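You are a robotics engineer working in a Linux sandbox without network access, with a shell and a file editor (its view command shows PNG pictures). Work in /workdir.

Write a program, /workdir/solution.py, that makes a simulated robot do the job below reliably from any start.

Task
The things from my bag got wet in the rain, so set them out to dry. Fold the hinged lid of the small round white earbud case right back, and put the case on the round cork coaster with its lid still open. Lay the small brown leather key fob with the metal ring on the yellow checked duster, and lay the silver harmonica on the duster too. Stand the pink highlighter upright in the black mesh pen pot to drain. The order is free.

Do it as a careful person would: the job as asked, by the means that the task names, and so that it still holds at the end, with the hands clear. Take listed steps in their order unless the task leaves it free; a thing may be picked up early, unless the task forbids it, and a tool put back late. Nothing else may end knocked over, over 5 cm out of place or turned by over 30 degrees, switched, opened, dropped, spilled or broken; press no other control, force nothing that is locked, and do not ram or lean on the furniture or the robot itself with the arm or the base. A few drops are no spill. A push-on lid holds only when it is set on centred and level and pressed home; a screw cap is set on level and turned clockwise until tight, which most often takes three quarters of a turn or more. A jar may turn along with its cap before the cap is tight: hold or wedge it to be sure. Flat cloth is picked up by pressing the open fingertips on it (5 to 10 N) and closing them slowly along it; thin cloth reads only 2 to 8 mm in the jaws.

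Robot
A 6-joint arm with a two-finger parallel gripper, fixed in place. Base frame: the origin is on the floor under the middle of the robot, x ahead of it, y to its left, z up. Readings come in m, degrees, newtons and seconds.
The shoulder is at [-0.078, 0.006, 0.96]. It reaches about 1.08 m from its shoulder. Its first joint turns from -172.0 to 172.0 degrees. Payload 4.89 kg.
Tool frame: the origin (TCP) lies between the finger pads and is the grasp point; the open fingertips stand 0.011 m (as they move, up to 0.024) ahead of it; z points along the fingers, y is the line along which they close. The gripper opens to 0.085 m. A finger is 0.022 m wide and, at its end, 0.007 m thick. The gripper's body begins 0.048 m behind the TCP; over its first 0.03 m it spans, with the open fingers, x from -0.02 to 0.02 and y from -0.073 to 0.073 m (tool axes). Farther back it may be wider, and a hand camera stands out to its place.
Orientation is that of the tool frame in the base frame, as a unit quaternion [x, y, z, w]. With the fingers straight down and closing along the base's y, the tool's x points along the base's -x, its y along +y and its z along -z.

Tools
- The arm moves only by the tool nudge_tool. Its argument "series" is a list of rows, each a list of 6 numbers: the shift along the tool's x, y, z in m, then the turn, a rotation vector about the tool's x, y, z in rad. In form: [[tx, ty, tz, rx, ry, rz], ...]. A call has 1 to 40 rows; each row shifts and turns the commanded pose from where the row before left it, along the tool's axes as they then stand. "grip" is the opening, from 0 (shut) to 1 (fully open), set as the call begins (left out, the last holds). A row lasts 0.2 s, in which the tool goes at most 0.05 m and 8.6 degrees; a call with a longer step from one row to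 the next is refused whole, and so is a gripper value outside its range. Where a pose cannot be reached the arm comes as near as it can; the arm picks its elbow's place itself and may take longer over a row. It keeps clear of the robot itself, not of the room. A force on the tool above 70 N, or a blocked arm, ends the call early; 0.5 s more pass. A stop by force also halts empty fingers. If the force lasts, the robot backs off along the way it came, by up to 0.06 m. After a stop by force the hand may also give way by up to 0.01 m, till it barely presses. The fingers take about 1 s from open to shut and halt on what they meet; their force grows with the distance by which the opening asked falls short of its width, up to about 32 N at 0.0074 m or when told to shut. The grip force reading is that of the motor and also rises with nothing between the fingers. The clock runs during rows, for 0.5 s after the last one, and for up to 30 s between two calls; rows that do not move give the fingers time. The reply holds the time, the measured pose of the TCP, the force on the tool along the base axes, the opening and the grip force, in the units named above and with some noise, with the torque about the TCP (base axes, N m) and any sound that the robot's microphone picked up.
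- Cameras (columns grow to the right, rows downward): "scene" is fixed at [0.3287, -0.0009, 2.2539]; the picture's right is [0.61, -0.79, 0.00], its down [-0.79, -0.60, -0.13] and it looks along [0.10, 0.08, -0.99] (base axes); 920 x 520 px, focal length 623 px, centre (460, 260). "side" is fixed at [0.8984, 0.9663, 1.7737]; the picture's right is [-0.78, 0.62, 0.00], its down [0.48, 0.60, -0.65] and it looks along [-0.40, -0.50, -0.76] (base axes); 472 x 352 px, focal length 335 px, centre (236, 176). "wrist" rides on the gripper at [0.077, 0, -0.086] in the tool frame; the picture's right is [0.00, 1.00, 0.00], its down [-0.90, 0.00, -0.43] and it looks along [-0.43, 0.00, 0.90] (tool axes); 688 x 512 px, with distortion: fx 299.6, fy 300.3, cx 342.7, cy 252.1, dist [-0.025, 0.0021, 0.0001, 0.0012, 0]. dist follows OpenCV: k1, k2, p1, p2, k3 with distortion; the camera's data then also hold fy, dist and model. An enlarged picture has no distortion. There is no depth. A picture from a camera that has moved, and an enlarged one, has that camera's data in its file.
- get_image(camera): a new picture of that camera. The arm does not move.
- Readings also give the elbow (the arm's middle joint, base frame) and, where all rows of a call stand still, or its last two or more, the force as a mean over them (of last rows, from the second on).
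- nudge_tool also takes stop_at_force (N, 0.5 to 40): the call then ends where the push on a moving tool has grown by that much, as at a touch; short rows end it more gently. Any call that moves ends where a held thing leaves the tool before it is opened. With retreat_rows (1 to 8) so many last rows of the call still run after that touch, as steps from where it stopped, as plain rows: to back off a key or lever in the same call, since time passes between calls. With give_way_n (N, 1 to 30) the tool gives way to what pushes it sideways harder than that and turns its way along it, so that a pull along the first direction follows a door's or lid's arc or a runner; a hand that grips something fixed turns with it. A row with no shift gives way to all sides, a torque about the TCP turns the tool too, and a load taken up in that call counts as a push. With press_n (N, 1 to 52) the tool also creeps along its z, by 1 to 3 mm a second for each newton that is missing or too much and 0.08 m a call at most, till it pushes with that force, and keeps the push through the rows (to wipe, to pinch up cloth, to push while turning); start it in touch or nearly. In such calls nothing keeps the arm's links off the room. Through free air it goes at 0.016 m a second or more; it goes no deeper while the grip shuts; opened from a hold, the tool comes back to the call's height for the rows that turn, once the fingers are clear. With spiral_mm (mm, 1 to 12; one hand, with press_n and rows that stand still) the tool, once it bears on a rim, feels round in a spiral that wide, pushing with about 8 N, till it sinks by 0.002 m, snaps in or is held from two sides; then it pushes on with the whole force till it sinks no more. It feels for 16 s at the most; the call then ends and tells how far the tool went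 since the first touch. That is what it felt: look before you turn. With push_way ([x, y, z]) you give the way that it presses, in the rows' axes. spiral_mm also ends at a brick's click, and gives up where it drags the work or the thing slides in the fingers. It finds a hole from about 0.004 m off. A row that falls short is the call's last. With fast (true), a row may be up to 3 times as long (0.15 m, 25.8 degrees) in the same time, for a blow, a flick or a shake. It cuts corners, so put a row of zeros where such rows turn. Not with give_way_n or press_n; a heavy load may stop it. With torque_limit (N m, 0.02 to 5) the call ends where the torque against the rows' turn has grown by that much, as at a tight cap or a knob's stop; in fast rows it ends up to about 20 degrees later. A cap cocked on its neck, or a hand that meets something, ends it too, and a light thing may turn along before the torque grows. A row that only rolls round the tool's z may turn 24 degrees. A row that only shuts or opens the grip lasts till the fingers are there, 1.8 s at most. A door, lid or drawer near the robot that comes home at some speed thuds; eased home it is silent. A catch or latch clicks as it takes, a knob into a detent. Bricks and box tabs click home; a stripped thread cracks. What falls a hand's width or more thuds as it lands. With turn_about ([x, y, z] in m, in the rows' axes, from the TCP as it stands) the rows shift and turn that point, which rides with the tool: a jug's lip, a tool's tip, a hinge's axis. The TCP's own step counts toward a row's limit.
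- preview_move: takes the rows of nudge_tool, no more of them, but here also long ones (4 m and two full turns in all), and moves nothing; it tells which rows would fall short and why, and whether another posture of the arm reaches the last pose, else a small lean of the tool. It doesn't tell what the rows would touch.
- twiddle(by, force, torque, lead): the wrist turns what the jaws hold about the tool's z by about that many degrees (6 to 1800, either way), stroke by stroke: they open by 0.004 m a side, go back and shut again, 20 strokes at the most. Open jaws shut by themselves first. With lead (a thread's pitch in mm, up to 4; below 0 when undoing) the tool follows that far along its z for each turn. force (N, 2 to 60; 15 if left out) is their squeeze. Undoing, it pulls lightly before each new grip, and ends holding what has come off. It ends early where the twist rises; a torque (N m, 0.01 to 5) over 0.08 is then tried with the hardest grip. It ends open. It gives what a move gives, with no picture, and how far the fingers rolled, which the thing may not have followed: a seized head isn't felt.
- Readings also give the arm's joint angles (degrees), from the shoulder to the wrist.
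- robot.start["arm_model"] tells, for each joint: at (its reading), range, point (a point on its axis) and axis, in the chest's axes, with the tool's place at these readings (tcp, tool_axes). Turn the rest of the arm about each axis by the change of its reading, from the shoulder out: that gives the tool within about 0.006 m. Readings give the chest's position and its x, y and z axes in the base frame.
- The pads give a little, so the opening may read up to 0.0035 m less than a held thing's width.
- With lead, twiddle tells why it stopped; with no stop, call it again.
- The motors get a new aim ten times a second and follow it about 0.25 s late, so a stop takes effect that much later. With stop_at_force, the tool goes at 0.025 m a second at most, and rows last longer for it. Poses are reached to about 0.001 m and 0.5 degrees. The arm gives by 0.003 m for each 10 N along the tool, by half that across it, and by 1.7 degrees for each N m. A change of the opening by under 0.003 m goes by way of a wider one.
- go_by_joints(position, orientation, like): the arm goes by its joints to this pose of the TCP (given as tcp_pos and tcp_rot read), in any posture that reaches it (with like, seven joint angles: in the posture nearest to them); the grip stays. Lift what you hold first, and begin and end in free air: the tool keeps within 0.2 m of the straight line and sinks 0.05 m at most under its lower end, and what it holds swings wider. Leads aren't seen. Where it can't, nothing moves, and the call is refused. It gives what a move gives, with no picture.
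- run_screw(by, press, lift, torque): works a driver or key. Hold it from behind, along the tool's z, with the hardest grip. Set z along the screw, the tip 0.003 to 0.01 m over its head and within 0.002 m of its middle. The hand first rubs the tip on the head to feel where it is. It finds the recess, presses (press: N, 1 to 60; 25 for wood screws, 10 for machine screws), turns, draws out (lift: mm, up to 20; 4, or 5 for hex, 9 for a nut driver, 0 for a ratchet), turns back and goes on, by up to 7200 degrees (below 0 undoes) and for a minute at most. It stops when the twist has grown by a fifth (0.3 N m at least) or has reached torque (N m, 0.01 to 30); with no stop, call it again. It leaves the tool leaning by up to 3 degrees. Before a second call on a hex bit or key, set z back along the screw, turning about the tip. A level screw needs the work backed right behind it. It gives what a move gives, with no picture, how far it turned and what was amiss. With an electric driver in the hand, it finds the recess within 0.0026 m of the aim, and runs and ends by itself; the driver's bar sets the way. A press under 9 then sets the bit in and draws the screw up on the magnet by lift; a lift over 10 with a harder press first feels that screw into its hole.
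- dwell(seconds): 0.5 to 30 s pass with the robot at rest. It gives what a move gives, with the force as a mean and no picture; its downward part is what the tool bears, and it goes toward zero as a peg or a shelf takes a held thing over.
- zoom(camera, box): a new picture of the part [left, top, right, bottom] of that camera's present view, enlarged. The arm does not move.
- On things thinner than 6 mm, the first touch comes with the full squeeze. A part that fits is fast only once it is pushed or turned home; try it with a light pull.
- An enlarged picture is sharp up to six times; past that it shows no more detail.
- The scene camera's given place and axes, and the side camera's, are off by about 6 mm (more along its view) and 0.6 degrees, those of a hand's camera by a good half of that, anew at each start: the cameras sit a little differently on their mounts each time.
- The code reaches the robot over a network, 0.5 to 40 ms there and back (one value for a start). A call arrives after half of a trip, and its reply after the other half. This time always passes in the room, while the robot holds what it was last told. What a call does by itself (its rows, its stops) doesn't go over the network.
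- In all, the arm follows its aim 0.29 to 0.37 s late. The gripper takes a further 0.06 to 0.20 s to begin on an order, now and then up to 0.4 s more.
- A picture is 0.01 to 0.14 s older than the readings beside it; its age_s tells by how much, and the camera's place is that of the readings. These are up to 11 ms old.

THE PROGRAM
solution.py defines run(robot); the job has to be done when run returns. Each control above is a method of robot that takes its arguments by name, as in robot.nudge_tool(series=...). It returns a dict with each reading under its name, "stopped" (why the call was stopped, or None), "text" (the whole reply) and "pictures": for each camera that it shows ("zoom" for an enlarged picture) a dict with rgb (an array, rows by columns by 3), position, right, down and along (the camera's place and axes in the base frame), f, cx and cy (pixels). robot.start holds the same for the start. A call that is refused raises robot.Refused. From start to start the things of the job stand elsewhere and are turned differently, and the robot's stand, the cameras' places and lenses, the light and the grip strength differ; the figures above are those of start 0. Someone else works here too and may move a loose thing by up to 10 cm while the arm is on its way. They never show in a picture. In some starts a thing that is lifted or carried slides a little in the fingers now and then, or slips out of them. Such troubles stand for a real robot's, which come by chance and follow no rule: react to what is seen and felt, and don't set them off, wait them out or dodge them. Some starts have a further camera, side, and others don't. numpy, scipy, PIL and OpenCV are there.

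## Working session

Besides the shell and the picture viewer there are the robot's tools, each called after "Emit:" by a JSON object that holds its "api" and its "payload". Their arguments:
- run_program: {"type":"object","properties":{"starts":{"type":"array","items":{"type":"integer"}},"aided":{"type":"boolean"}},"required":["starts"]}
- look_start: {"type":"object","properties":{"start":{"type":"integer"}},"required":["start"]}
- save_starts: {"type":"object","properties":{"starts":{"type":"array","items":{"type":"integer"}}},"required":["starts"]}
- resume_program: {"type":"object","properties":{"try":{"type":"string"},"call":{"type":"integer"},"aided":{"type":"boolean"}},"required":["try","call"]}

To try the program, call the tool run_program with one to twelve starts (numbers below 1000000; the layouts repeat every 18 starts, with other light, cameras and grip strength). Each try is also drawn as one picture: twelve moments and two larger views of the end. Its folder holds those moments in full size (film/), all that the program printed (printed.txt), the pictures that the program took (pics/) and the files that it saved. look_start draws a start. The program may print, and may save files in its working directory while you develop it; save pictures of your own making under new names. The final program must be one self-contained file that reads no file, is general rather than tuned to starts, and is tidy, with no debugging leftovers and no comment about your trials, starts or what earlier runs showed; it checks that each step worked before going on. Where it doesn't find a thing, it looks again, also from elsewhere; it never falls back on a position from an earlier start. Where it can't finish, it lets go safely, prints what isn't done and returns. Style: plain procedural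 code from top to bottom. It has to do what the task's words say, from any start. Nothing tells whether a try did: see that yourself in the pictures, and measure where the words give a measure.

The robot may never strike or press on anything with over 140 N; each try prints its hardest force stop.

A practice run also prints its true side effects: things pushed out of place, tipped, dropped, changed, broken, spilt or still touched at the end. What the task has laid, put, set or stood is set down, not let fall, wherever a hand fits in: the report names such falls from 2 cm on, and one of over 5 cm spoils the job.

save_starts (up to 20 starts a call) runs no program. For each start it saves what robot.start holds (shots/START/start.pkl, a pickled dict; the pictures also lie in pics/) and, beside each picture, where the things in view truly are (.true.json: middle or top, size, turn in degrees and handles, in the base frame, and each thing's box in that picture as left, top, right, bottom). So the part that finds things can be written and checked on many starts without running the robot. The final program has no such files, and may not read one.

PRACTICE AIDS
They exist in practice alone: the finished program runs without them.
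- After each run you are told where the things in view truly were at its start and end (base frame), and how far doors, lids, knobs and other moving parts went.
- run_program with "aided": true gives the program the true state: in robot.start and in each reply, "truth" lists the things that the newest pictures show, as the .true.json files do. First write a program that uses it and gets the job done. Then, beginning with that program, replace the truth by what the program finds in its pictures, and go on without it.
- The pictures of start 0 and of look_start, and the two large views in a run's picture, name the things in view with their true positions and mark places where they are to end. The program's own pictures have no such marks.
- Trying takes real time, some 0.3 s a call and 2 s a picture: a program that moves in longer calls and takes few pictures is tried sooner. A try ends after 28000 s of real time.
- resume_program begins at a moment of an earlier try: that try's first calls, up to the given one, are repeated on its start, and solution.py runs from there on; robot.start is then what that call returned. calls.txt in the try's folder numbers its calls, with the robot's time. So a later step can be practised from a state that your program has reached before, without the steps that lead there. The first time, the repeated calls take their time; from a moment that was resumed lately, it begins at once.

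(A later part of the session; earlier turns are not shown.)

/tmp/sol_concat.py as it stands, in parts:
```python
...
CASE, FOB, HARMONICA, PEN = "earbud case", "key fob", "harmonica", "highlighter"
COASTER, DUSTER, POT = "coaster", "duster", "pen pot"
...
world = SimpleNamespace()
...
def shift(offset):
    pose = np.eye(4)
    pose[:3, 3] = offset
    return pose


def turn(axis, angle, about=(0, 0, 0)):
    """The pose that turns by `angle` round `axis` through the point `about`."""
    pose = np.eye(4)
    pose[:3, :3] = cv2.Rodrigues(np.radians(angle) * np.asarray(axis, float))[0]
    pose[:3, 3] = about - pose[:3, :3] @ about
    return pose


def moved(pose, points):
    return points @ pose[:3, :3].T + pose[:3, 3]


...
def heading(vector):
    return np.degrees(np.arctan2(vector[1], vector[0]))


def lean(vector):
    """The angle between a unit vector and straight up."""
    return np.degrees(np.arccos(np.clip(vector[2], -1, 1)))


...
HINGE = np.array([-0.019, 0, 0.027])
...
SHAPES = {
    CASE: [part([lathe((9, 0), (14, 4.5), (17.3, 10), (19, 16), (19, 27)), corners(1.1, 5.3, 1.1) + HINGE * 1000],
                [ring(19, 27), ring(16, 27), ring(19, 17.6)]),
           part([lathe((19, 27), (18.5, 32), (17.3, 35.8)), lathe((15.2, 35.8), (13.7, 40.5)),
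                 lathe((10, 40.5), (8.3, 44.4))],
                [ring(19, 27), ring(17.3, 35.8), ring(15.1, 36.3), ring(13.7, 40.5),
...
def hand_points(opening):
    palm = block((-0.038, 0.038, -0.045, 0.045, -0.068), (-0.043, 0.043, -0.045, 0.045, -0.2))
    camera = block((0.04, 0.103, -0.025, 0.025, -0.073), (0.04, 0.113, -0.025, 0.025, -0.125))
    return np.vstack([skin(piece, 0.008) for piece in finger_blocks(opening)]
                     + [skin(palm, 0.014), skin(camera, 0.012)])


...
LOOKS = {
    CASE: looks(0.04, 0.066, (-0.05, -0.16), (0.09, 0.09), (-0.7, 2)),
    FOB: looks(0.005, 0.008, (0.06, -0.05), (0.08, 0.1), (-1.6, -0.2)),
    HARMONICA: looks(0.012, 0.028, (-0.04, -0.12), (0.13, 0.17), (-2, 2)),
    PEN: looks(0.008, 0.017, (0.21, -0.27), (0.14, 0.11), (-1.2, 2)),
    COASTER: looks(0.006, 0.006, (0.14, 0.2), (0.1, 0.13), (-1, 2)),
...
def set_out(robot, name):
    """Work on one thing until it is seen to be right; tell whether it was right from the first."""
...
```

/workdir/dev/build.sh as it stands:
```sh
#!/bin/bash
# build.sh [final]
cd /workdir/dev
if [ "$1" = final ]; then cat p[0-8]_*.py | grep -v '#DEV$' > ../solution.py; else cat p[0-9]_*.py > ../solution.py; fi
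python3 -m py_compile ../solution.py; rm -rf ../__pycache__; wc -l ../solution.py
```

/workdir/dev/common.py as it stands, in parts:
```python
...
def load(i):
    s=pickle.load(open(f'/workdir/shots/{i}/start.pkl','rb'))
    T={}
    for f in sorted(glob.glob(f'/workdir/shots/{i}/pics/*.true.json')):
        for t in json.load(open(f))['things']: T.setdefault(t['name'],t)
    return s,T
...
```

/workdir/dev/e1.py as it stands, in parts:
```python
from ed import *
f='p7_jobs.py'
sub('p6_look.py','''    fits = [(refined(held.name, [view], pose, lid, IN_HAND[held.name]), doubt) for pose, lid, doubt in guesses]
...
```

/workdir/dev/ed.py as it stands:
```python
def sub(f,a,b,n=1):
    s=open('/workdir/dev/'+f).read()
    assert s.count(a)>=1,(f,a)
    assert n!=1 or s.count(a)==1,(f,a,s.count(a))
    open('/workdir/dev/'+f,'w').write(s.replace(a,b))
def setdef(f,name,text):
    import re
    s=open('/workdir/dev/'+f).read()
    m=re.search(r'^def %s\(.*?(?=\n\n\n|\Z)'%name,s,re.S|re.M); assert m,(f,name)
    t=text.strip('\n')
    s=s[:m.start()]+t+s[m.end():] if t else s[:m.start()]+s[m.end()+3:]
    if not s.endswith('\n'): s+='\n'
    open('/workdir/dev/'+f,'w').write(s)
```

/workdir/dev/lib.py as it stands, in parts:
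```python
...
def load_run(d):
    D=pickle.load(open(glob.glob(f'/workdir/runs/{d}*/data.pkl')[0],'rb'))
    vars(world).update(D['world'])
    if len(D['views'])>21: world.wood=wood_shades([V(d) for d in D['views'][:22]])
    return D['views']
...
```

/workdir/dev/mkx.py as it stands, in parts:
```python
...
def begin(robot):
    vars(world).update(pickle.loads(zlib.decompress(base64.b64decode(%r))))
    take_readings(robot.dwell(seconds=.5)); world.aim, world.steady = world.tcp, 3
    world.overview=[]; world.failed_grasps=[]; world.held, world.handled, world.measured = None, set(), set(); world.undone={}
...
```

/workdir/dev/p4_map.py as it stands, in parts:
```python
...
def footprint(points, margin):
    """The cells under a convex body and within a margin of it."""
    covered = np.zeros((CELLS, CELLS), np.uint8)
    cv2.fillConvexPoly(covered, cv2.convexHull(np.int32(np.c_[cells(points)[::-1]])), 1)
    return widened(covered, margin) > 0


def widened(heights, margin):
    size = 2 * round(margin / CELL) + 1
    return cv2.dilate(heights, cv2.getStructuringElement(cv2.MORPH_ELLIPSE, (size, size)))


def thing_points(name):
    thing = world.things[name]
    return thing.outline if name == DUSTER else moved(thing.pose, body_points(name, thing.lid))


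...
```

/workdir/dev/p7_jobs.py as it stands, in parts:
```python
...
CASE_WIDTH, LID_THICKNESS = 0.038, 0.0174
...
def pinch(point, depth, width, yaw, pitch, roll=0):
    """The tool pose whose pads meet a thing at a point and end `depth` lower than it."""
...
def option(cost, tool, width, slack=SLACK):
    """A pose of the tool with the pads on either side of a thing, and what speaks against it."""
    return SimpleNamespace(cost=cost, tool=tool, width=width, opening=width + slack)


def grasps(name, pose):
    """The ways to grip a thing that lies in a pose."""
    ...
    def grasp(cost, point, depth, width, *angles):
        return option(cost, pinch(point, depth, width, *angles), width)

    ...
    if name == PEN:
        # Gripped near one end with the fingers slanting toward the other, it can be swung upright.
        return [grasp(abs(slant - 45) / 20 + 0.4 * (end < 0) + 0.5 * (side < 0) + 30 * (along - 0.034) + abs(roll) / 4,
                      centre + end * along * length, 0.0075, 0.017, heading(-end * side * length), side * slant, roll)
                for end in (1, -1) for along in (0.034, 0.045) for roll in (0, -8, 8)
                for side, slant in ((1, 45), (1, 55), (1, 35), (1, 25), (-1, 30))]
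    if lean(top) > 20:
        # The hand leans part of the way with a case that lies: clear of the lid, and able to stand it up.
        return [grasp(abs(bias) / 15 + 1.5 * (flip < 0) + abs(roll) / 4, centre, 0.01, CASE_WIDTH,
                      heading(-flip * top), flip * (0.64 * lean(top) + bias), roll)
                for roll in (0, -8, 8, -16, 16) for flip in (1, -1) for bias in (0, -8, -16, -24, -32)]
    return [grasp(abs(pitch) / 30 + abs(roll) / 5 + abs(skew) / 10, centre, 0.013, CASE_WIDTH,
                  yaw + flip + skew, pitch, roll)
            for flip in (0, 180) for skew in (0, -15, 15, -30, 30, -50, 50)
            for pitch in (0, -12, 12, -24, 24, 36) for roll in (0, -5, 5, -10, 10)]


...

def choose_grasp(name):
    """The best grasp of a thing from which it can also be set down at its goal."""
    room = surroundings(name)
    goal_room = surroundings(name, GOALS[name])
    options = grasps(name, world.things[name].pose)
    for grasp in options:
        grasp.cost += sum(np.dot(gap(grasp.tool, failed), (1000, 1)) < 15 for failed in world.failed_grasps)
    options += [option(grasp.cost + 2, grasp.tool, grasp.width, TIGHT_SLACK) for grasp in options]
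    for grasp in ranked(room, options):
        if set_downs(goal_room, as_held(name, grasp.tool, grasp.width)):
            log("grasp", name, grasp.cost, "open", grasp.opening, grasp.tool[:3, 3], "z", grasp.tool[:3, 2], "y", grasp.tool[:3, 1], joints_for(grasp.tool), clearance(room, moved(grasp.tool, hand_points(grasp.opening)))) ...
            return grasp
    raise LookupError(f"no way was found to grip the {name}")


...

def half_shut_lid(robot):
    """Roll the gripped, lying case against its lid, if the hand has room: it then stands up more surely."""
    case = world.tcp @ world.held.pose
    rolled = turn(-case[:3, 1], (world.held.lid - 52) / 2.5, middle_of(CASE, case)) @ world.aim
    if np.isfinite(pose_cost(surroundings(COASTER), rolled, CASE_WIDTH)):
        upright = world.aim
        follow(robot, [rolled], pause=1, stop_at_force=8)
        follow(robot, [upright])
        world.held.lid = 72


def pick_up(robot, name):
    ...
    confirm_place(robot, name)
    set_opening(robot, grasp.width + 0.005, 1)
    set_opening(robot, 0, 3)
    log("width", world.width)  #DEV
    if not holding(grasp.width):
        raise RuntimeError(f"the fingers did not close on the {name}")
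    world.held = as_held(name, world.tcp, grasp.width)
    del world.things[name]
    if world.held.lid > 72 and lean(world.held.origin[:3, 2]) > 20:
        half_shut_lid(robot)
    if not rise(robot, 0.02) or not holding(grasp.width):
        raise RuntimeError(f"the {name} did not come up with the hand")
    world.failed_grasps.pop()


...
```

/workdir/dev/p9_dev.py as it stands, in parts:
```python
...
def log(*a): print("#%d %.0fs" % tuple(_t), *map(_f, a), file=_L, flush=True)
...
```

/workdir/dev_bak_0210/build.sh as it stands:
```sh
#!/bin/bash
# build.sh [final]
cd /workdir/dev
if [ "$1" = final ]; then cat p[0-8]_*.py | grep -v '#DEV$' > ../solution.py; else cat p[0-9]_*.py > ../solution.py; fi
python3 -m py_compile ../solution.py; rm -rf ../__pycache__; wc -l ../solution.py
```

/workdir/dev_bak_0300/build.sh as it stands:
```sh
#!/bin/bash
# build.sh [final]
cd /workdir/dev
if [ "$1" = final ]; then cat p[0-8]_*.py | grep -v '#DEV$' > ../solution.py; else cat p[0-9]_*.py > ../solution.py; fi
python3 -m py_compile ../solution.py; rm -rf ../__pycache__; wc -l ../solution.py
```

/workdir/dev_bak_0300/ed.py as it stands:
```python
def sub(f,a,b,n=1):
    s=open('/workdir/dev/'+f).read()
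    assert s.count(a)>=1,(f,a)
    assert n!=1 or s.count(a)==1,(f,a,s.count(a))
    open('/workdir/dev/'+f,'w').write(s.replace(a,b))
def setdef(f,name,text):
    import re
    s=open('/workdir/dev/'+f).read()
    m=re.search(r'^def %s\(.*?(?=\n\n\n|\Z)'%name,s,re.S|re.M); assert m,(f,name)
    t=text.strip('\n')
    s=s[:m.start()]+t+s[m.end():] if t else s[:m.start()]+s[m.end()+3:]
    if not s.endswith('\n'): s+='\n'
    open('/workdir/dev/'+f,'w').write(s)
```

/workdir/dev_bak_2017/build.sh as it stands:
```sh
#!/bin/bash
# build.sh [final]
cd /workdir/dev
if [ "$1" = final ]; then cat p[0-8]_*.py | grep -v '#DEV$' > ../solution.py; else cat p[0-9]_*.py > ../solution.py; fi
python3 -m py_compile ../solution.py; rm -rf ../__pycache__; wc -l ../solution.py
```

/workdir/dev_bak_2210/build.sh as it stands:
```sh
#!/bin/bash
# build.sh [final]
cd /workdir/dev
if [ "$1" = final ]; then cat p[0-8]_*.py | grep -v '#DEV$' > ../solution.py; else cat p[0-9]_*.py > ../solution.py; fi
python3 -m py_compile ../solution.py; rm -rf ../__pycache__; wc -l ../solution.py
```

View /workdir/view/a.png

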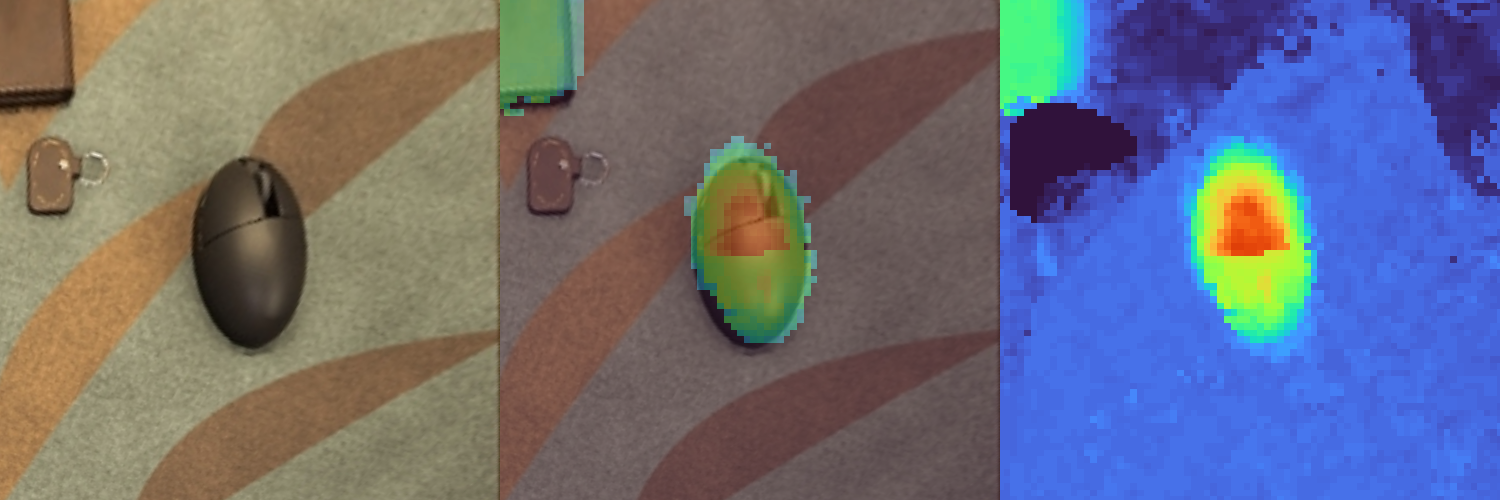

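```bash
cd /workdir/dev; cat > /tmp/e.py <<'E'
from ed import *
setdef('p4_map.py','clear_known_things','''
def clear_known_things():
    """Take the things of the job out of the height map, but not their neighbours: models stand for them."""
    for name in world.things.keys() - {DUSTER}:
        world.heights[footprint(thing_points(name), 0.02 if name == POT else 0.004)] = 0
        fringe = footprint(thing_points(name), 0.012) & (world.heights < LOOKS[name].top + 0.016)
        neighbours = widened(ndimage.grey_opening(world.heights * ~fringe, 3), 0.008)
        world.heights[fringe] = np.minimum(world.heights, neighbours)[fringe]
''')
E
python3 - < /tmp/e.py; cat mkx.py; cat x14.py; sed -n 488,500p /workdir/runs/033_start77/calls.txt | cut -c1-150;  sed -n 526,536p /workdir/runs/033_start77/calls.txt | cut -c1-150
```

```text
import sys,glob,pickle,base64,zlib,numpy as np
run,exp=sys.argv[1:3]
w=pickle.load(open(glob.glob(f'/workdir/runs/{run}*/data.pkl')[0],'rb'))['world']
w={k:w[k] for k in 'mount desk wood arm chest base camera camera_tcp heights solid things last_place'.split()}
import lib; lib.load_run(run); w['wood']=lib.world.wood
w['camera'].rgb=None; w['heights']=np.float32(np.round(w['heights']*1000)/1000)
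src=''.join(open(f).read() for f in sorted(glob.glob('/workdir/dev/p[0-9]_*.py')))
src+='''
import base64,zlib
def begin(robot):
    vars(world).update(pickle.loads(zlib.decompress(base64.b64decode(%r))))
    take_readings(robot.dwell(seconds=.5)); world.aim, world.steady = world.tcp, 3
    world.overview=[]; world.failed_grasps=[]; world.held, world.handled, world.measured = None, set(), set(); world.undone={}
'''%base64.b64encode(zlib.compress(pickle.dumps(w)))+open(exp).read()+'\n_run=exp\n'
open('/workdir/solution.py','w').write(src); compile(src,'s','exec'); print(len(src))
def exp(robot):
    global LIFT, tr, confirm_place
    begin(robot); rng=np.random.default_rng(1)
    def tr(tag):
        r=robot.get_image(camera="wrist"); t=_T[CASE]; P=_true(CASE); l=_T[CASE+' lid']
        log('X',tag,'t',t['tilt'],t['centre'],t['yaw'],'l',l['now'],'w',world.width,t['call']==_t[0])
        return SimpleNamespace(pose=P,lid=l['now'])
    def confirm_place(r,n):
        c=world.things[n];  world.things[n]=c
    def see(tag,noise=1):
        c=tr(tag)
        if lean(c.pose[:3,2])<10: c.pose[2,3]=.756
        e=rng.uniform(-.0018,.0018,3)*(1,1,.6)*noise; c.pose=shift(e)@c.pose@turn(Z,noise*rng.uniform(-3,3)); c.lid+=noise*rng.uniform(-2,2)
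        if noise: log('X noise',c.pose[:3,:3].T@e*1000)
        world.things[CASE]=c; return c
    for k in range(7):
        c=see('NOW')
        if lean(c.pose[:3,2])>10: return
        LIFT=(4,6,8,3,5,2,7)[k]/1000; log('LIFT',LIFT)
        if c.lid<39: raise_lid(robot); c=see('RAISED')
        if lean(c.pose[:3,2])>10: return
        log(opening_cost(surroundings(CASE,COASTER),c.pose,c.lid))
        fold_lid(robot); c=see('RESULT',0)
        if lean(c.pose[:3,2])>10: return
        T=lid_raisings(c.pose,30)[5][1][0]
        P=[shift(.0013*Z)@c.pose@turn(-Y,a-30,HINGE)@np.linalg.inv(c.pose)@T for a in np.linspace(c.lid,48,12)]
        travel(robot,shift(.045*Z)@P[0],grip=.054/.085); lower_to(robot,P[0]); set_opening(robot,.042,1); set_opening(robot,.033,3)
        follow(robot,P[1:],pause=1); let_go(robot)
488 827.6 s nudge_tool
489 829.6 s nudge_tool
490 829.9 s preview_move
491 834.3 s nudge_tool
492 835.5 s nudge_tool
493 835.5 s get_image
494 835.5 s zoom
495 835.7 s preview_move
496 837.7 s nudge_tool
497 837.7 s get_image
498 837.8 s zoom
499 838.0 s preview_move
500 840.0 s nudge_tool
526 885.9 s zoom
527 901.2 s preview_move
528 904.4 s nudge_tool
529 904.4 s get_image
530 904.5 s zoom
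531 904.7 s preview_move
532 906.7 s nudge_tool
533 906.7 s get_image
534 906.7 s zoom
535 907.0 s preview_move
536 909.0 s nudge_tool
```

```bash
cd /workdir/dev; cat > x15.py <<'E'
def exp(robot):
    begin(robot); world.handled={PEN,CASE}; world.overview=[None]
    world.measured={COASTER}
    log('RESULT',set_out(robot,CASE),world.undone)
E
python3 mkx.py 040_start77 x15.py; sed -n 500,526p /workdir/runs/033_start77/calls.txt | cut -c1-150 | awk '{printf "%s:%s ",$1,$4}'; python3 - <<'E'
import json
print(json.load(open('/workdir/runs/033_start77/pics/502_zoom.json')))
print(json.load(open('/workdir/runs/033_start77/pics/538_zoom.json')))
E
sed -n 455,490p /workdir/runs/033_start77/calls.txt | awk '{printf "%s:%s:%s ",$1,$2,$4}'
```

```text
162121
500:nudge_tool 501:get_image 502:zoom 503:preview_move 504:nudge_tool 505:get_image 506:zoom 507:preview_move 508:nudge_tool 509:get_image 510:zoom 511:preview_move 512:nudge_tool 513:get_image 514:zoom 515:preview_move 516:nudge_tool 517:get_image 518:zoom 519:preview_move 520:nudge_tool 521:get_image 522:zoom 523:preview_move 524:nudge_tool 525:get_image 526:zoom {'position': [0.3422, 0.526, 1.1417], 'right': [-0.835, 0.5503, -0.0094], 'down': [0.4928, 0.7552, 0.4323], 'along': [0.245, 0.3562, -0.9017], 'f': 1239.9, 'cx': 547.2, 'cy': 716.6, 'age_s': 0.041}
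{'position': [0.3468, 0.5272, 1.1421], 'right': [-0.8336, 0.5523, -0.0085], 'down': [0.4949, 0.7535, 0.4327], 'along': [0.2454, 0.3565, -0.9015], 'f': 1239.9, 'cx': 543.1, 'cy': 724.7, 'age_s': 0.034}
455:759.5:preview_move 456:764.1:nudge_tool 457:765.5:nudge_tool 458:765.5:get_image 459:765.5:zoom 460:765.8:preview_move 461:767.8:nudge_tool 462:767.8:get_image 463:767.8:zoom 464:768.0:preview_move 465:770.0:nudge_tool 466:770.0:get_image 467:770.0:zoom 468:790.6:preview_move 469:798.2:nudge_tool 470:798.2:zoom 471:802.5:nudge_tool 472:802.5:zoom 473:803.7:nudge_tool 474:805.1:nudge_tool 475:806.2:nudge_tool 476:806.3:zoom 477:812.2:preview_move 478:815.4:nudge_tool 479:815.4:zoom 480:816.3:zoom 481:817.9:nudge_tool 482:817.9:zoom 483:819.4:nudge_tool 484:819.5:zoom 485:822.5:nudge_tool 486:824.6:nudge_tool 487:826.2:nudge_tool 488:827.6:nudge_tool 489:829.6:nudge_tool 490:829.9:preview_move 
```

Emit:
{"api": "resume_program", "payload": {"try": "033_start77", "call": 454, "aided": true}}

```text
start 77: the program ran to its end; ended at 945 s after 90 calls; force stops 0; side effects: none; picture: runs/041_start77/film.png
truly, at the start (base frame, m): earbud case lid middle [0.256, 0.778, 0.796], turned to 29.7 degrees (shut 0.0, open 105.0); earbud case middle [0.252, 0.783, 0.767], turned -141.0 degrees; coaster middle [0.407, 0.521, 0.753], turned 0.0 degrees; key fob middle [0.174, 0.75, 0.756], turned -178.0 degrees; duster middle [0.449, 0.275, 0.751], its own corners [[0.338, 0.155, 0.751], [0.553, 0.16, 0.753], [0.551, 0.379, 0.753], [0.336, 0.375, 0.752]], 100% lying open; harmonica middle [0.655, 0.537, 0.76], turned 112.0 degrees; highlighter middle [0.483, 0.642, 0.758], turned -164.0 degrees; pen pot middle [0.513, 0.506, 0.799], turned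 -178.0 degrees; B5 piano key middle [0.048, 0.9, 0.805], turned to -0.0 degrees (shut 0.0, open 3.0); A5 piano key middle [0.022, 0.9, 0.805], turned to -0.0 degrees (shut 0.0, open 3.0); C6 piano key middle [0.068, 0.909, 0.805], turned to -0.0 degrees (shut 0.0, open 3.0); G5 piano key middle [-0.003, 0.899, 0.805], turned to -0.0 degrees (shut 0.0, open 3.0); F5 piano key middle [-0.028, 0.897, 0.804], turned to -0.0 degrees (shut 0.0, open 3.0); E5 piano key middle [-0.046, 0.898, 0.804], turned to -0.0 degrees (shut 0.0, open 3.0); A sharp 5 piano key middle [0.036, 0.928, 0.809], turned to -0.0 degrees (shut 0.0, open 3.0)
truly, at the end (base frame, m): earbud case lid middle [0.427, 0.497, 0.8], turned to 100.4 degrees (shut 0.0, open 105.0); earbud case middle [0.413, 0.523, 0.77], turned -151.0 degrees; coaster middle [0.413, 0.524, 0.753], turned 1.0 degrees; key fob middle [0.403, 0.29, 0.754], turned -106.0 degrees; duster middle [0.449, 0.275, 0.751], its own corners [[0.338, 0.155, 0.751], [0.553, 0.16, 0.753], [0.551, 0.379, 0.753], [0.336, 0.375, 0.752]], 100% lying open; harmonica middle [0.49, 0.272, 0.761], turned 90.0 degrees; highlighter middle [0.513, 0.505, 0.815], turned 170.0 degrees; pen pot middle [0.513, 0.506, 0.799], turned -178.0 degrees; microphone fader middle [0.628, 0.438, 0.802], slid to 0.0 (shut 0.0, open 0.06); keyboard fader middle [0.628, 0.394, 0.802], slid to 0.0 (shut 0.0, open 0.06); computer fader middle [0.628, 0.35, 0.802], slid to 0.0 (shut 0.0, open 0.06); microphone gain knob middle [0.742, 0.438, 0.803], turned to -135.0 degrees (shut -135.0, open 135.0); main fader middle [0.628, 0.288, 0.802], slid to 0.0 (shut 0.0, open 0.06); keyboard gain knob middle [0.742, 0.394, 0.803], turned to -135.0 degrees (shut -135.0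, open 135.0); memory stick middle [0.674, 0.675, 0.754], turned 20.0 degrees; computer gain knob middle [0.742, 0.35, 0.803], turned to -135.0 degrees (shut -135.0, open 135.0)
truly, parts that move: earbud case lid turns from 0 (shut) to 105 (open) degrees: 29.7 at the start, 25.7 to 105 on the way, 100.4 at the end; B5 piano key turns from 0 (shut) to 3 (open) degrees: -0 at the start, -0 to -0 on the way, -0 at the end; A5 piano key turns from 0 (shut) to 3 (open) degrees: -0 at the start, -0 to -0 on the way, -0 at the end; C6 piano key turns from 0 (shut) to 3 (open) degrees: -0 at the start, -0 to -0 on the way, -0 at the end; G5 piano key turns from 0 (shut) to 3 (open) degrees: -0 at the start, -0 to -0 on the way, -0 at the end; F5 piano key turns from 0 (shut) to 3 (open) degrees: -0 at the start, -0 to -0 on the way, -0 at the end; E5 piano key turns from 0 (shut) to 3 (open) degrees: -0 at the start, -0 to -0 on the way, -0 at the end; A sharp 5 piano key turns from 0 (shut) to 3 (open) degrees: -0 at the start, -0 to -0 on the way, -0 at the end
```

```bash
cd /workdir/dev; grep -v " spot " /workdir/runs/041_start77/log.txt | sed 's/stopped in row.*got//' | cut -c1-200
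```

```text
#14 771s fit earbud case [0.4172,0.5258,0.7623] 45.73 lean 53 lid 104.8 around 0.04 score 0.82 colour 0.55 ERR [-0.4,0.0,-1.6] 0.2 tilt 53 lid 104.9
#14 771s grasp earbud case 13.55 open 0.054 [0.414,0.5008,0.7892] z [0.2115,0.5628,-0.7991] y [0.9608,0.0302,0.2756] [33.9,36.0,0.0,126.3,193.8,69.6,123.0] 0.002178
#17 809s fit pen pot [0.5123,0.5073,0.7509] 0.365 lean 0 lid 0 around 0.64 score 0.62 colour 0.81 ERR [-0.7,1.3,0.9] 0.0 tilt 0
#18 809s fit earbud case [0.4172,0.5256,0.7623] 45.76 lean 53 lid 105.6 around 0.09 score 0.81 colour 0.57 ERR [-0.4,-0.2,-1.6] 0.3 tilt 53 lid 104.9
#20 814s fit earbud case [0.4175,0.5255,0.7623] 45.55 lean 53 lid 105.1 around 0.12 score 0.78 colour 0.52 ERR [-0.1,-0.3,-1.6] 0.0 tilt 53 lid 104.9
#22 817s width 0.0386
#23 818s short  True 0.005439 12.89 [-2.8, -0.4, 3.6] []
#26 820s in hand earbud case 0.4704 72 [(np.float64(0.59), np.float64(0.6)), (np.float64(0.61), np.float64(0.63))]
#26 820s sits earbud case False ERR [4.3,0.1,-0.4] 11.2 tilt 53 lid 97.4
#26 820s place earbud case 4.225 [0.4036,0.5264,0.794] z [0.171,-0.2632,-0.9495] x [-0.5042,0.8046,-0.3138] [51.2,37.5,0.0,94.5,126.2,107.3,110.0]
#29 835s in hand earbud case 0.4677 72 [(np.float64(0.54), np.float64(0.84)), (np.float64(0.5), np.float64(1.03)), (np.float64(0.5), np.float64(1.02))]
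#29 835s sits earbud case False ERR [4.5,0.4,-1.3] 10.1 tilt 10 lid 98.0
#30 835s fit coaster [0.4111,0.5238,0.7508] 0.8373 lean 0 lid 0 around 0.02 score 0.74 colour 0.81 ERR [-0.9,0.8,0.8] -0.0 tilt 0
#32 838s fit coaster [0.4112,0.5237,0.7508] 0.6662 lean 0 lid 0 around 0.04 score 0.77 colour 0.67 ERR [-0.8,0.7,0.8] -0.0 tilt 0
#33 840s short  True 0.01147 0.35 [-0.1, 0.2, 1.2] []
#33 840s down True -0.0004599 0.0386
#34 840s in hand earbud case 0.508 72 []
#34 840s sits earbud case False ERR [4.3,0.2,-1.5] 10.1 tilt 10 lid 98.1
#37 846s inhand down 0.0386 ERR [3.9,-0.1,-2.4] 10.5 tilt 7 lid 98.6
#53 862s fit earbud case [0.419,0.527,0.7617] 64.53 lean 51 lid 99.11 around 0.04 score 0.84 colour 0.53 ERR [-0.2,0.4,-0.8] 0.2 tilt 51 lid 99.4
#53 862s grasp earbud case 3.501 open 0.054 [0.4025,0.5096,0.7902] z [0.3692,0.3905,-0.8433] y [-0.7267,0.687,0.0] [42.7,35.2,0.0,124.2,191.8,87.9,-3.3] 0.01037
#56 896s fit pen pot [0.5102,0.5056,0.7509] -12.56 lean 0 lid 0 around 0.55 score 0.50 colour 0.82 ERR [-2.8,-0.4,0.9] 0.0 tilt 0
#57 896s fit earbud case [0.4198,0.5277,0.7617] 64.52 lean 51 lid 100.6 around 0.05 score 0.80 colour 0.39 ERR [0.6,1.1,-0.8] 0.2 tilt 51 lid 99.4
#59 900s fit earbud case [0.4204,0.5288,0.7617] 64.73 lean 51 lid 100.3 around 0.02 score 0.81 colour 0.17 ERR [1.3,2.1,-0.8] 0.4 tilt 51 lid 99.4
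#61 903s width 0.0368
#63 905s in hand earbud case 0.7444 100.3 []
#63 905s sits earbud case False ERR [1.8,1.6,-1.0] 0.6 tilt 51 lid 99.5
#63 905s place earbud case 7.201 [0.409,0.5304,0.7942] z [0.0964,-0.2854,-0.9535] x [0.2976,-0.9059,0.3012] [50.2,39.0,0.0,90.5,120.1,104.9,-56.8]
#66 921s in hand earbud case 0.7442 100.3 []
#66 921s sits earbud case False ERR [-0.5,0.3,-2.2] 0.6 tilt 1 lid 100.1
#67 921s fit coaster [0.4119,0.5234,0.7508] 1.993 lean 0 lid 0 around 0.03 score 0.69 colour 0.69 ERR [-0.1,0.4,0.8] 0.0 tilt 0
#69 923s fit coaster [0.412,0.5235,0.7508] 3.019 lean 0 lid 0 around 0.02 score 0.72 colour 0.71 ERR [-0.0,0.5,0.8] 0.0 tilt 0
#70 925s short  True 0.00878 0.5483 [0.0, -0.2, 0.9] []
#70 925s down True -0.003287 0.0368
#71 925s in hand earbud case 0.7727 100.3 []
#71 925s sits earbud case False ERR [-0.3,1.1,-2.9] 0.6 tilt 1 lid 100.2
#74 931s inhand down 0.0368 ERR [-0.5,0.4,-2.6] 0.6 tilt 1 lid 100.4
#90 945s fit earbud case [0.4124,0.5231,0.7568] 119.4 lean 0 lid 100.3 around 0.04 score 0.80 colour 0.34 ERR [-0.6,0.1,0.3] 0.4 tilt 0 lid 100.4
#90 945s RESULT False {}
#90 945s cpu 106 undone {} {'harmonica': ([0.49, 0.272, 0.761], 0), 'key fob': ([0.403, 0.29, 0.754], 1), 'highlighter': ([0.513, 0.505, 0.815], 90), 'earbud case': ([0.413, 0.523, 0.77], 0)}
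```

```bash
cd /workdir/dev; cat > /tmp/e.py <<'E'
from ed import *
setdef('p7_jobs.py','half_shut_lid','')
sub('p7_jobs.py','''    if world.held.lid > 72 and lean(world.held.origin[:3, 2]) > 20:
        half_shut_lid(robot)
''','')
sub('p7_jobs.py','''        return [grasp(abs(bias) / 15 + 1.5 * (flip < 0) + abs(roll) / 4, centre, 0.01, CASE_WIDTH,
                      heading(-flip * top), flip * (0.64 * lean(top) + bias), roll)
                for roll in (0, -8, 8, -16, 16) for flip in (1, -1) for bias in (0, -8, -16, -24, -32)]
''','''        return [option(abs(bias) / 15 + 1.5 * (flip < 0) + abs(spin) / 5,
                       turn(top, spin, centre) @ pinch(centre, 0.01 - abs(spin) / 5000, CASE_WIDTH,
                                                       heading(-flip * top), flip * (0.64 * lean(top) + bias)),
                       CASE_WIDTH)
                for spin in (0, -10, 10, -20, 20) for flip in (1, -1) for bias in (0, -8, -16, -24, -32)]
''')
E
python3 - < /tmp/e.py; python3 mkx.py 040_start77 x15.py
```

```text
161671
```

Emit:
{"api": "resume_program", "payload": {"try": "033_start77", "call": 489, "aided": true}}

```text
start 77: the program ran to its end; ended at 1113 s after 143 calls; force stops 0; side effects: none; picture: runs/042_start77/film.png
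truly, at the start (base frame, m): earbud case lid middle [0.256, 0.778, 0.796], turned to 29.7 degrees (shut 0.0, open 105.0); earbud case middle [0.252, 0.783, 0.767], turned -141.0 degrees; coaster middle [0.407, 0.521, 0.753], turned 0.0 degrees; key fob middle [0.174, 0.75, 0.756], turned -178.0 degrees; duster middle [0.449, 0.275, 0.751], its own corners [[0.338, 0.155, 0.751], [0.553, 0.16, 0.753], [0.551, 0.379, 0.753], [0.336, 0.375, 0.752]], 100% lying open; harmonica middle [0.655, 0.537, 0.76], turned 112.0 degrees; highlighter middle [0.483, 0.642, 0.758], turned -164.0 degrees; pen pot middle [0.513, 0.506, 0.799], turned -178.0 degrees; B5 piano key middle [0.048, 0.9, 0.805], turned to -0.0 degrees (shut 0.0, open 3.0); A5 piano key middle [0.022, 0.9, 0.805], turned to -0.0 degrees (shut 0.0, open 3.0); C6 piano key middle [0.068, 0.909, 0.805], turned to -0.0 degrees (shut 0.0, open 3.0); G5 piano key middle [-0.003, 0.899, 0.805], turned to -0.0 degrees (shut 0.0, open 3.0); F5 piano key middle [-0.028, 0.897, 0.804], turned to -0.0 degrees (shut 0.0, open 3.0); E5 piano key middle [-0.046, 0.898, 0.804], turned to -0.0 degrees (shut 0.0, open 3.0); A sharp 5 piano key middle [0.036, 0.928, 0.809], turned to -0.0 degrees (shut 0.0, open 3.0)
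truly, at the end (base frame, m): earbud case lid middle [0.392, 0.483, 0.771], turned to 88.1 degrees (shut 0.0, open 105.0); earbud case middle [0.424, 0.509, 0.771], turned 131.0 degrees; coaster middle [0.411, 0.521, 0.753], turned 0.0 degrees; key fob middle [0.403, 0.29, 0.754], turned -106.0 degrees; duster middle [0.449, 0.275, 0.751], its own corners [[0.338, 0.155, 0.751], [0.553, 0.16, 0.753], [0.551, 0.379, 0.753], [0.336, 0.375, 0.752]], 100% lying open; harmonica middle [0.49, 0.272, 0.761], turned 90.0 degrees; highlighter middle [0.513, 0.505, 0.815], turned 170.0 degrees; pen pot middle [0.513, 0.506, 0.799], turned -178.0 degrees; microphone fader middle [0.628, 0.438, 0.802], slid to 0.0 (shut 0.0, open 0.06); keyboard fader middle [0.628, 0.394, 0.802], slid to 0.0 (shut 0.0, open 0.06); computer fader middle [0.628, 0.35, 0.802], slid to 0.0 (shut 0.0, open 0.06); main fader middle [0.628, 0.288, 0.802], slid to 0.0 (shut 0.0, open 0.06); microphone gain knob middle [0.742, 0.438, 0.803], turned to -135.0 degrees (shut -135.0, open 135.0); keyboard gain knob middle [0.742, 0.394, 0.803], turned to -135.0 degrees (shut -135.0, open 135.0); computer gain knob middle [0.742, 0.35, 0.803], turned to -135.0 degrees (shut -135.0, open 135.0); memory stick middle [0.674, 0.675, 0.754], turned 20.0 degrees
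truly, parts that move: earbud case lid turns from 0 (shut) to 105 (open) degrees: 29.7 at the start, 29.7 to 104.9 on the way, 88.1 at the end; B5 piano key turns from 0 (shut) to 3 (open) degrees: -0 at the start, -0 to -0 on the way, -0 at the end; A5 piano key turns from 0 (shut) to 3 (open) degrees: -0 at the start, -0 to -0 on the way, -0 at the end; C6 piano key turns from 0 (shut) to 3 (open) degrees: -0 at the start, -0 to -0 on the way, -0 at the end; G5 piano key turns from 0 (shut) to 3 (open) degrees: -0 at the start, -0 to -0 on the way, -0 at the end; F5 piano key turns from 0 (shut) to 3 (open) degrees: -0 at the start, -0 to -0 on the way, -0 at the end; E5 piano key turns from 0 (shut) to 3 (open) degrees: -0 at the start, -0 to -0 on the way, -0 at the end; A sharp 5 piano key turns from 0 (shut) to 3 (open) degrees: -0 at the start, -0 to -0 on the way, -0 at the end
```

```bash
cd /workdir/dev; grep -v " spot " /workdir/runs/042_start77/log.txt | sed 's/stopped in row.*got//' | cut -c1-200 | grep -v "coaster\|pen pot\|in hand"
```

```text
#14 841s fit earbud case [0.4251,0.5287,0.7653] -1.198 lean 70 lid 104.4 around 0.06 score 0.74 colour 0.51 ERR [0.4,0.2,-0.9] -1.2 tilt 70 lid 104.8
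#14 841s grasp earbud case 8.42 open 0.054 [0.4187,0.5013,0.7885] z [0.1793,0.6844,-0.7067] y [0.9826,-0.0894,0.1628] [29.9,40.2,0.0,127.4,202.6,59.8,131.1] 0.003317
#18 877s fit earbud case [0.4249,0.5286,0.7653] -1.225 lean 70 lid 105.1 around 0.09 score 0.77 colour 0.53 ERR [0.2,0.0,-0.9] -1.3 tilt 70 lid 104.8
#19 881s short  True 0.01462 0.2945 [1.1, 0.3, -0.4] []
#19 881s TROUBLE earbud case RuntimeError('the fingers met something beside the earbud case')
#46 908s fit earbud case [0.4242,0.5288,0.766] -0.09587 lean 70 lid 102.6 around 0.06 score 0.73 colour 0.51 ERR [-0.4,0.3,-0.4] -0.6 tilt 70 lid 103.3
#46 908s grasp earbud case 9.22 open 0.054 [0.4184,0.5013,0.7891] z [0.1672,0.689,-0.7052] y [0.984,-0.072,0.163] [29.6,40.0,0.0,127.3,201.9,58.9,129.9] 0.003429
#50 945s fit earbud case [0.4241,0.5287,0.766] -0.1063 lean 70 lid 103.3 around 0.08 score 0.78 colour 0.53 ERR [-0.5,0.1,-0.4] -0.6 tilt 70 lid 103.3
#51 949s short  True 0.008857 0.2366 [0.3, 0.1, 0.1] []
#51 949s TROUBLE earbud case RuntimeError('the fingers met something beside the earbud case')
#78 976s fit earbud case [0.4283,0.5238,0.7664] -3.09 lean 70 lid 98.39 around 0.06 score 0.72 colour 0.52 ERR [-0.1,0.3,0.1] -0.5 tilt 70 lid 99.3
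#78 976s grasp earbud case 7.063 open 0.047 [0.4228,0.4963,0.7878] z [0.1386,0.6877,-0.7127] y [0.9803,-0.1976,0.0] [28.4,39.5,0.0,127.0,198.7,57.4,139.4] 0.0043
#82 1013s fit earbud case [0.4281,0.5236,0.7664] -3.047 lean 70 lid 99.01 around 0.10 score 0.73 colour 0.55 ERR [-0.3,0.2,0.1] -0.5 tilt 70 lid 99.3
#83 1017s short  True 0.008138 0.2118 [-0.1, -0.6, -0.3] []
#83 1017s TROUBLE earbud case RuntimeError('the fingers met something beside the earbud case')
#111 1045s fit earbud case [0.428,0.5231,0.7653] -2.723 lean 68 lid 96.94 around 0.05 score 0.73 colour 0.52 ERR [0.3,-0.1,-0.7] -0.9 tilt 68 lid 97.5
#111 1045s grasp earbud case 6.886 open 0.054 [0.4219,0.4967,0.7873] z [0.1543,0.6719,-0.7244] y [0.9746,-0.2239,0.0] [29.1,39.1,0.0,127.1,198.7,59.2,141.3] 0.003657
#115 1082s fit earbud case [0.4277,0.5229,0.7653] -2.556 lean 68 lid 97.71 around 0.08 score 0.76 colour 0.57 ERR [-0.0,-0.4,-0.7] -0.7 tilt 68 lid 97.5
#116 1086s short  True 0.00729 0.3082 [0.1, 0.1, 1.3] []
#116 1086s TROUBLE earbud case RuntimeError('the fingers met something beside the earbud case')
#143 1113s fit earbud case [0.428,0.5212,0.7656] -3.432 lean 65 lid 86.7 around 0.06 score 0.74 colour 0.51 ERR [-0.4,0.7,0.3] -0.8 tilt 65 lid 88.1
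#143 1113s RESULT False {'earbud case': 'it is not set in its place'}
#143 1113s cpu 159.2 undone {'earbud case': 'it is not set in its place'} {'harmonica': ([0.49, 0.272, 0.761], 0), 'key fob': ([0.403, 0.29, 0.754], 1), 'highlighter': ([0.513, 0.505, 0.815], 90), 'ea
```

```bash
cd /workdir/dev; cat > /tmp/e.py <<'E'
from ed import *
sub('p7_jobs.py','''        return [option(abs(bias) / 15 + 1.5 * (flip < 0) + abs(spin) / 5,
                       turn(top, spin, centre) @ pinch(centre, 0.01 - abs(spin) / 5000, CASE_WIDTH,
                                                       heading(-flip * top), flip * (0.64 * lean(top) + bias)),
                       CASE_WIDTH)
                for spin in (0, -10, 10, -20, 20) for flip in (1, -1) for bias in (0, -8, -16, -24, -32)]
''','''        level = [grasp(abs(bias) / 15 + 1.5 * (flip < 0) + 200 * low, centre - low * top, 0.01, CASE_WIDTH,
                       heading(-flip * top), flip * (0.64 * lean(top) + bias))
                 for low in (0, 0.007) for flip in (1, -1) for bias in (0, -8, -16, -24, -32)]
        return [option(hold.cost + abs(spin) / 5, shift(abs(spin) / 5000 * Z) @ turn(top, spin, centre) @ hold.tool,
                       CASE_WIDTH) for spin in (0, -10, 10, -20, 20) for hold in level]
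''')
sub('p7_jobs.py','''def choose_grasp(name):''','''def meets_lid(grasp):
    """Whether a finger would come down on the lid rather than beside the case."""
    case = world.things[CASE]
    lid = moved(case.pose @ turn(-Y, case.lid, HINGE), np.vstack(SHAPES[CASE][1].solids))
    return cKDTree(lid).query(moved(grasp.tool, hand_points(grasp.opening)))[0].min() < 0.004


def choose_grasp(name):''')
sub('p7_jobs.py','''for failed in world.failed_grasps)
''','''for failed in world.failed_grasps)
        grasp.cost += 12 * (name == CASE and meets_lid(grasp))
''')
E
python3 - < /tmp/e.py; cat > /tmp/e.py <<'E'
from lib import *
D=load_run('042_start77')
d=[d for d in D if d['call']==18][0]
world.things[CASE]=SimpleNamespace(**d['things'][CASE]); world.failed_grasps=[]
G=grasps(CASE,world.things[CASE].pose)
print([(round(g.cost,1)) for g in G if not meets_lid(g)])
t=time.time(); g=choose_grasp(CASE); print(time.time()-t, meets_lid(g))
E
python3 - < /tmp/e.py
```

```text
[5.5, 7.0, 4.5, 6.0, 5.4, 5.9, 6.5, 7.0, 7.5, 6.9, 7.4, 8.0, 8.5, 9.0]
grasp earbud case 20.772838213109793 open 0.054 [0.419  0.5013 0.7885] z [ 0.1793  0.6844 -0.7067] y [ 0.9826 -0.0894  0.1628] [ 29.8926  40.153    0.     127.3277 202.569   59.7391 131.0518] 0.0031336278566933607
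7.2165491580963135 True
```

```bash
cd /workdir/dev; ./build.sh
```

```text
1733 ../solution.py
```

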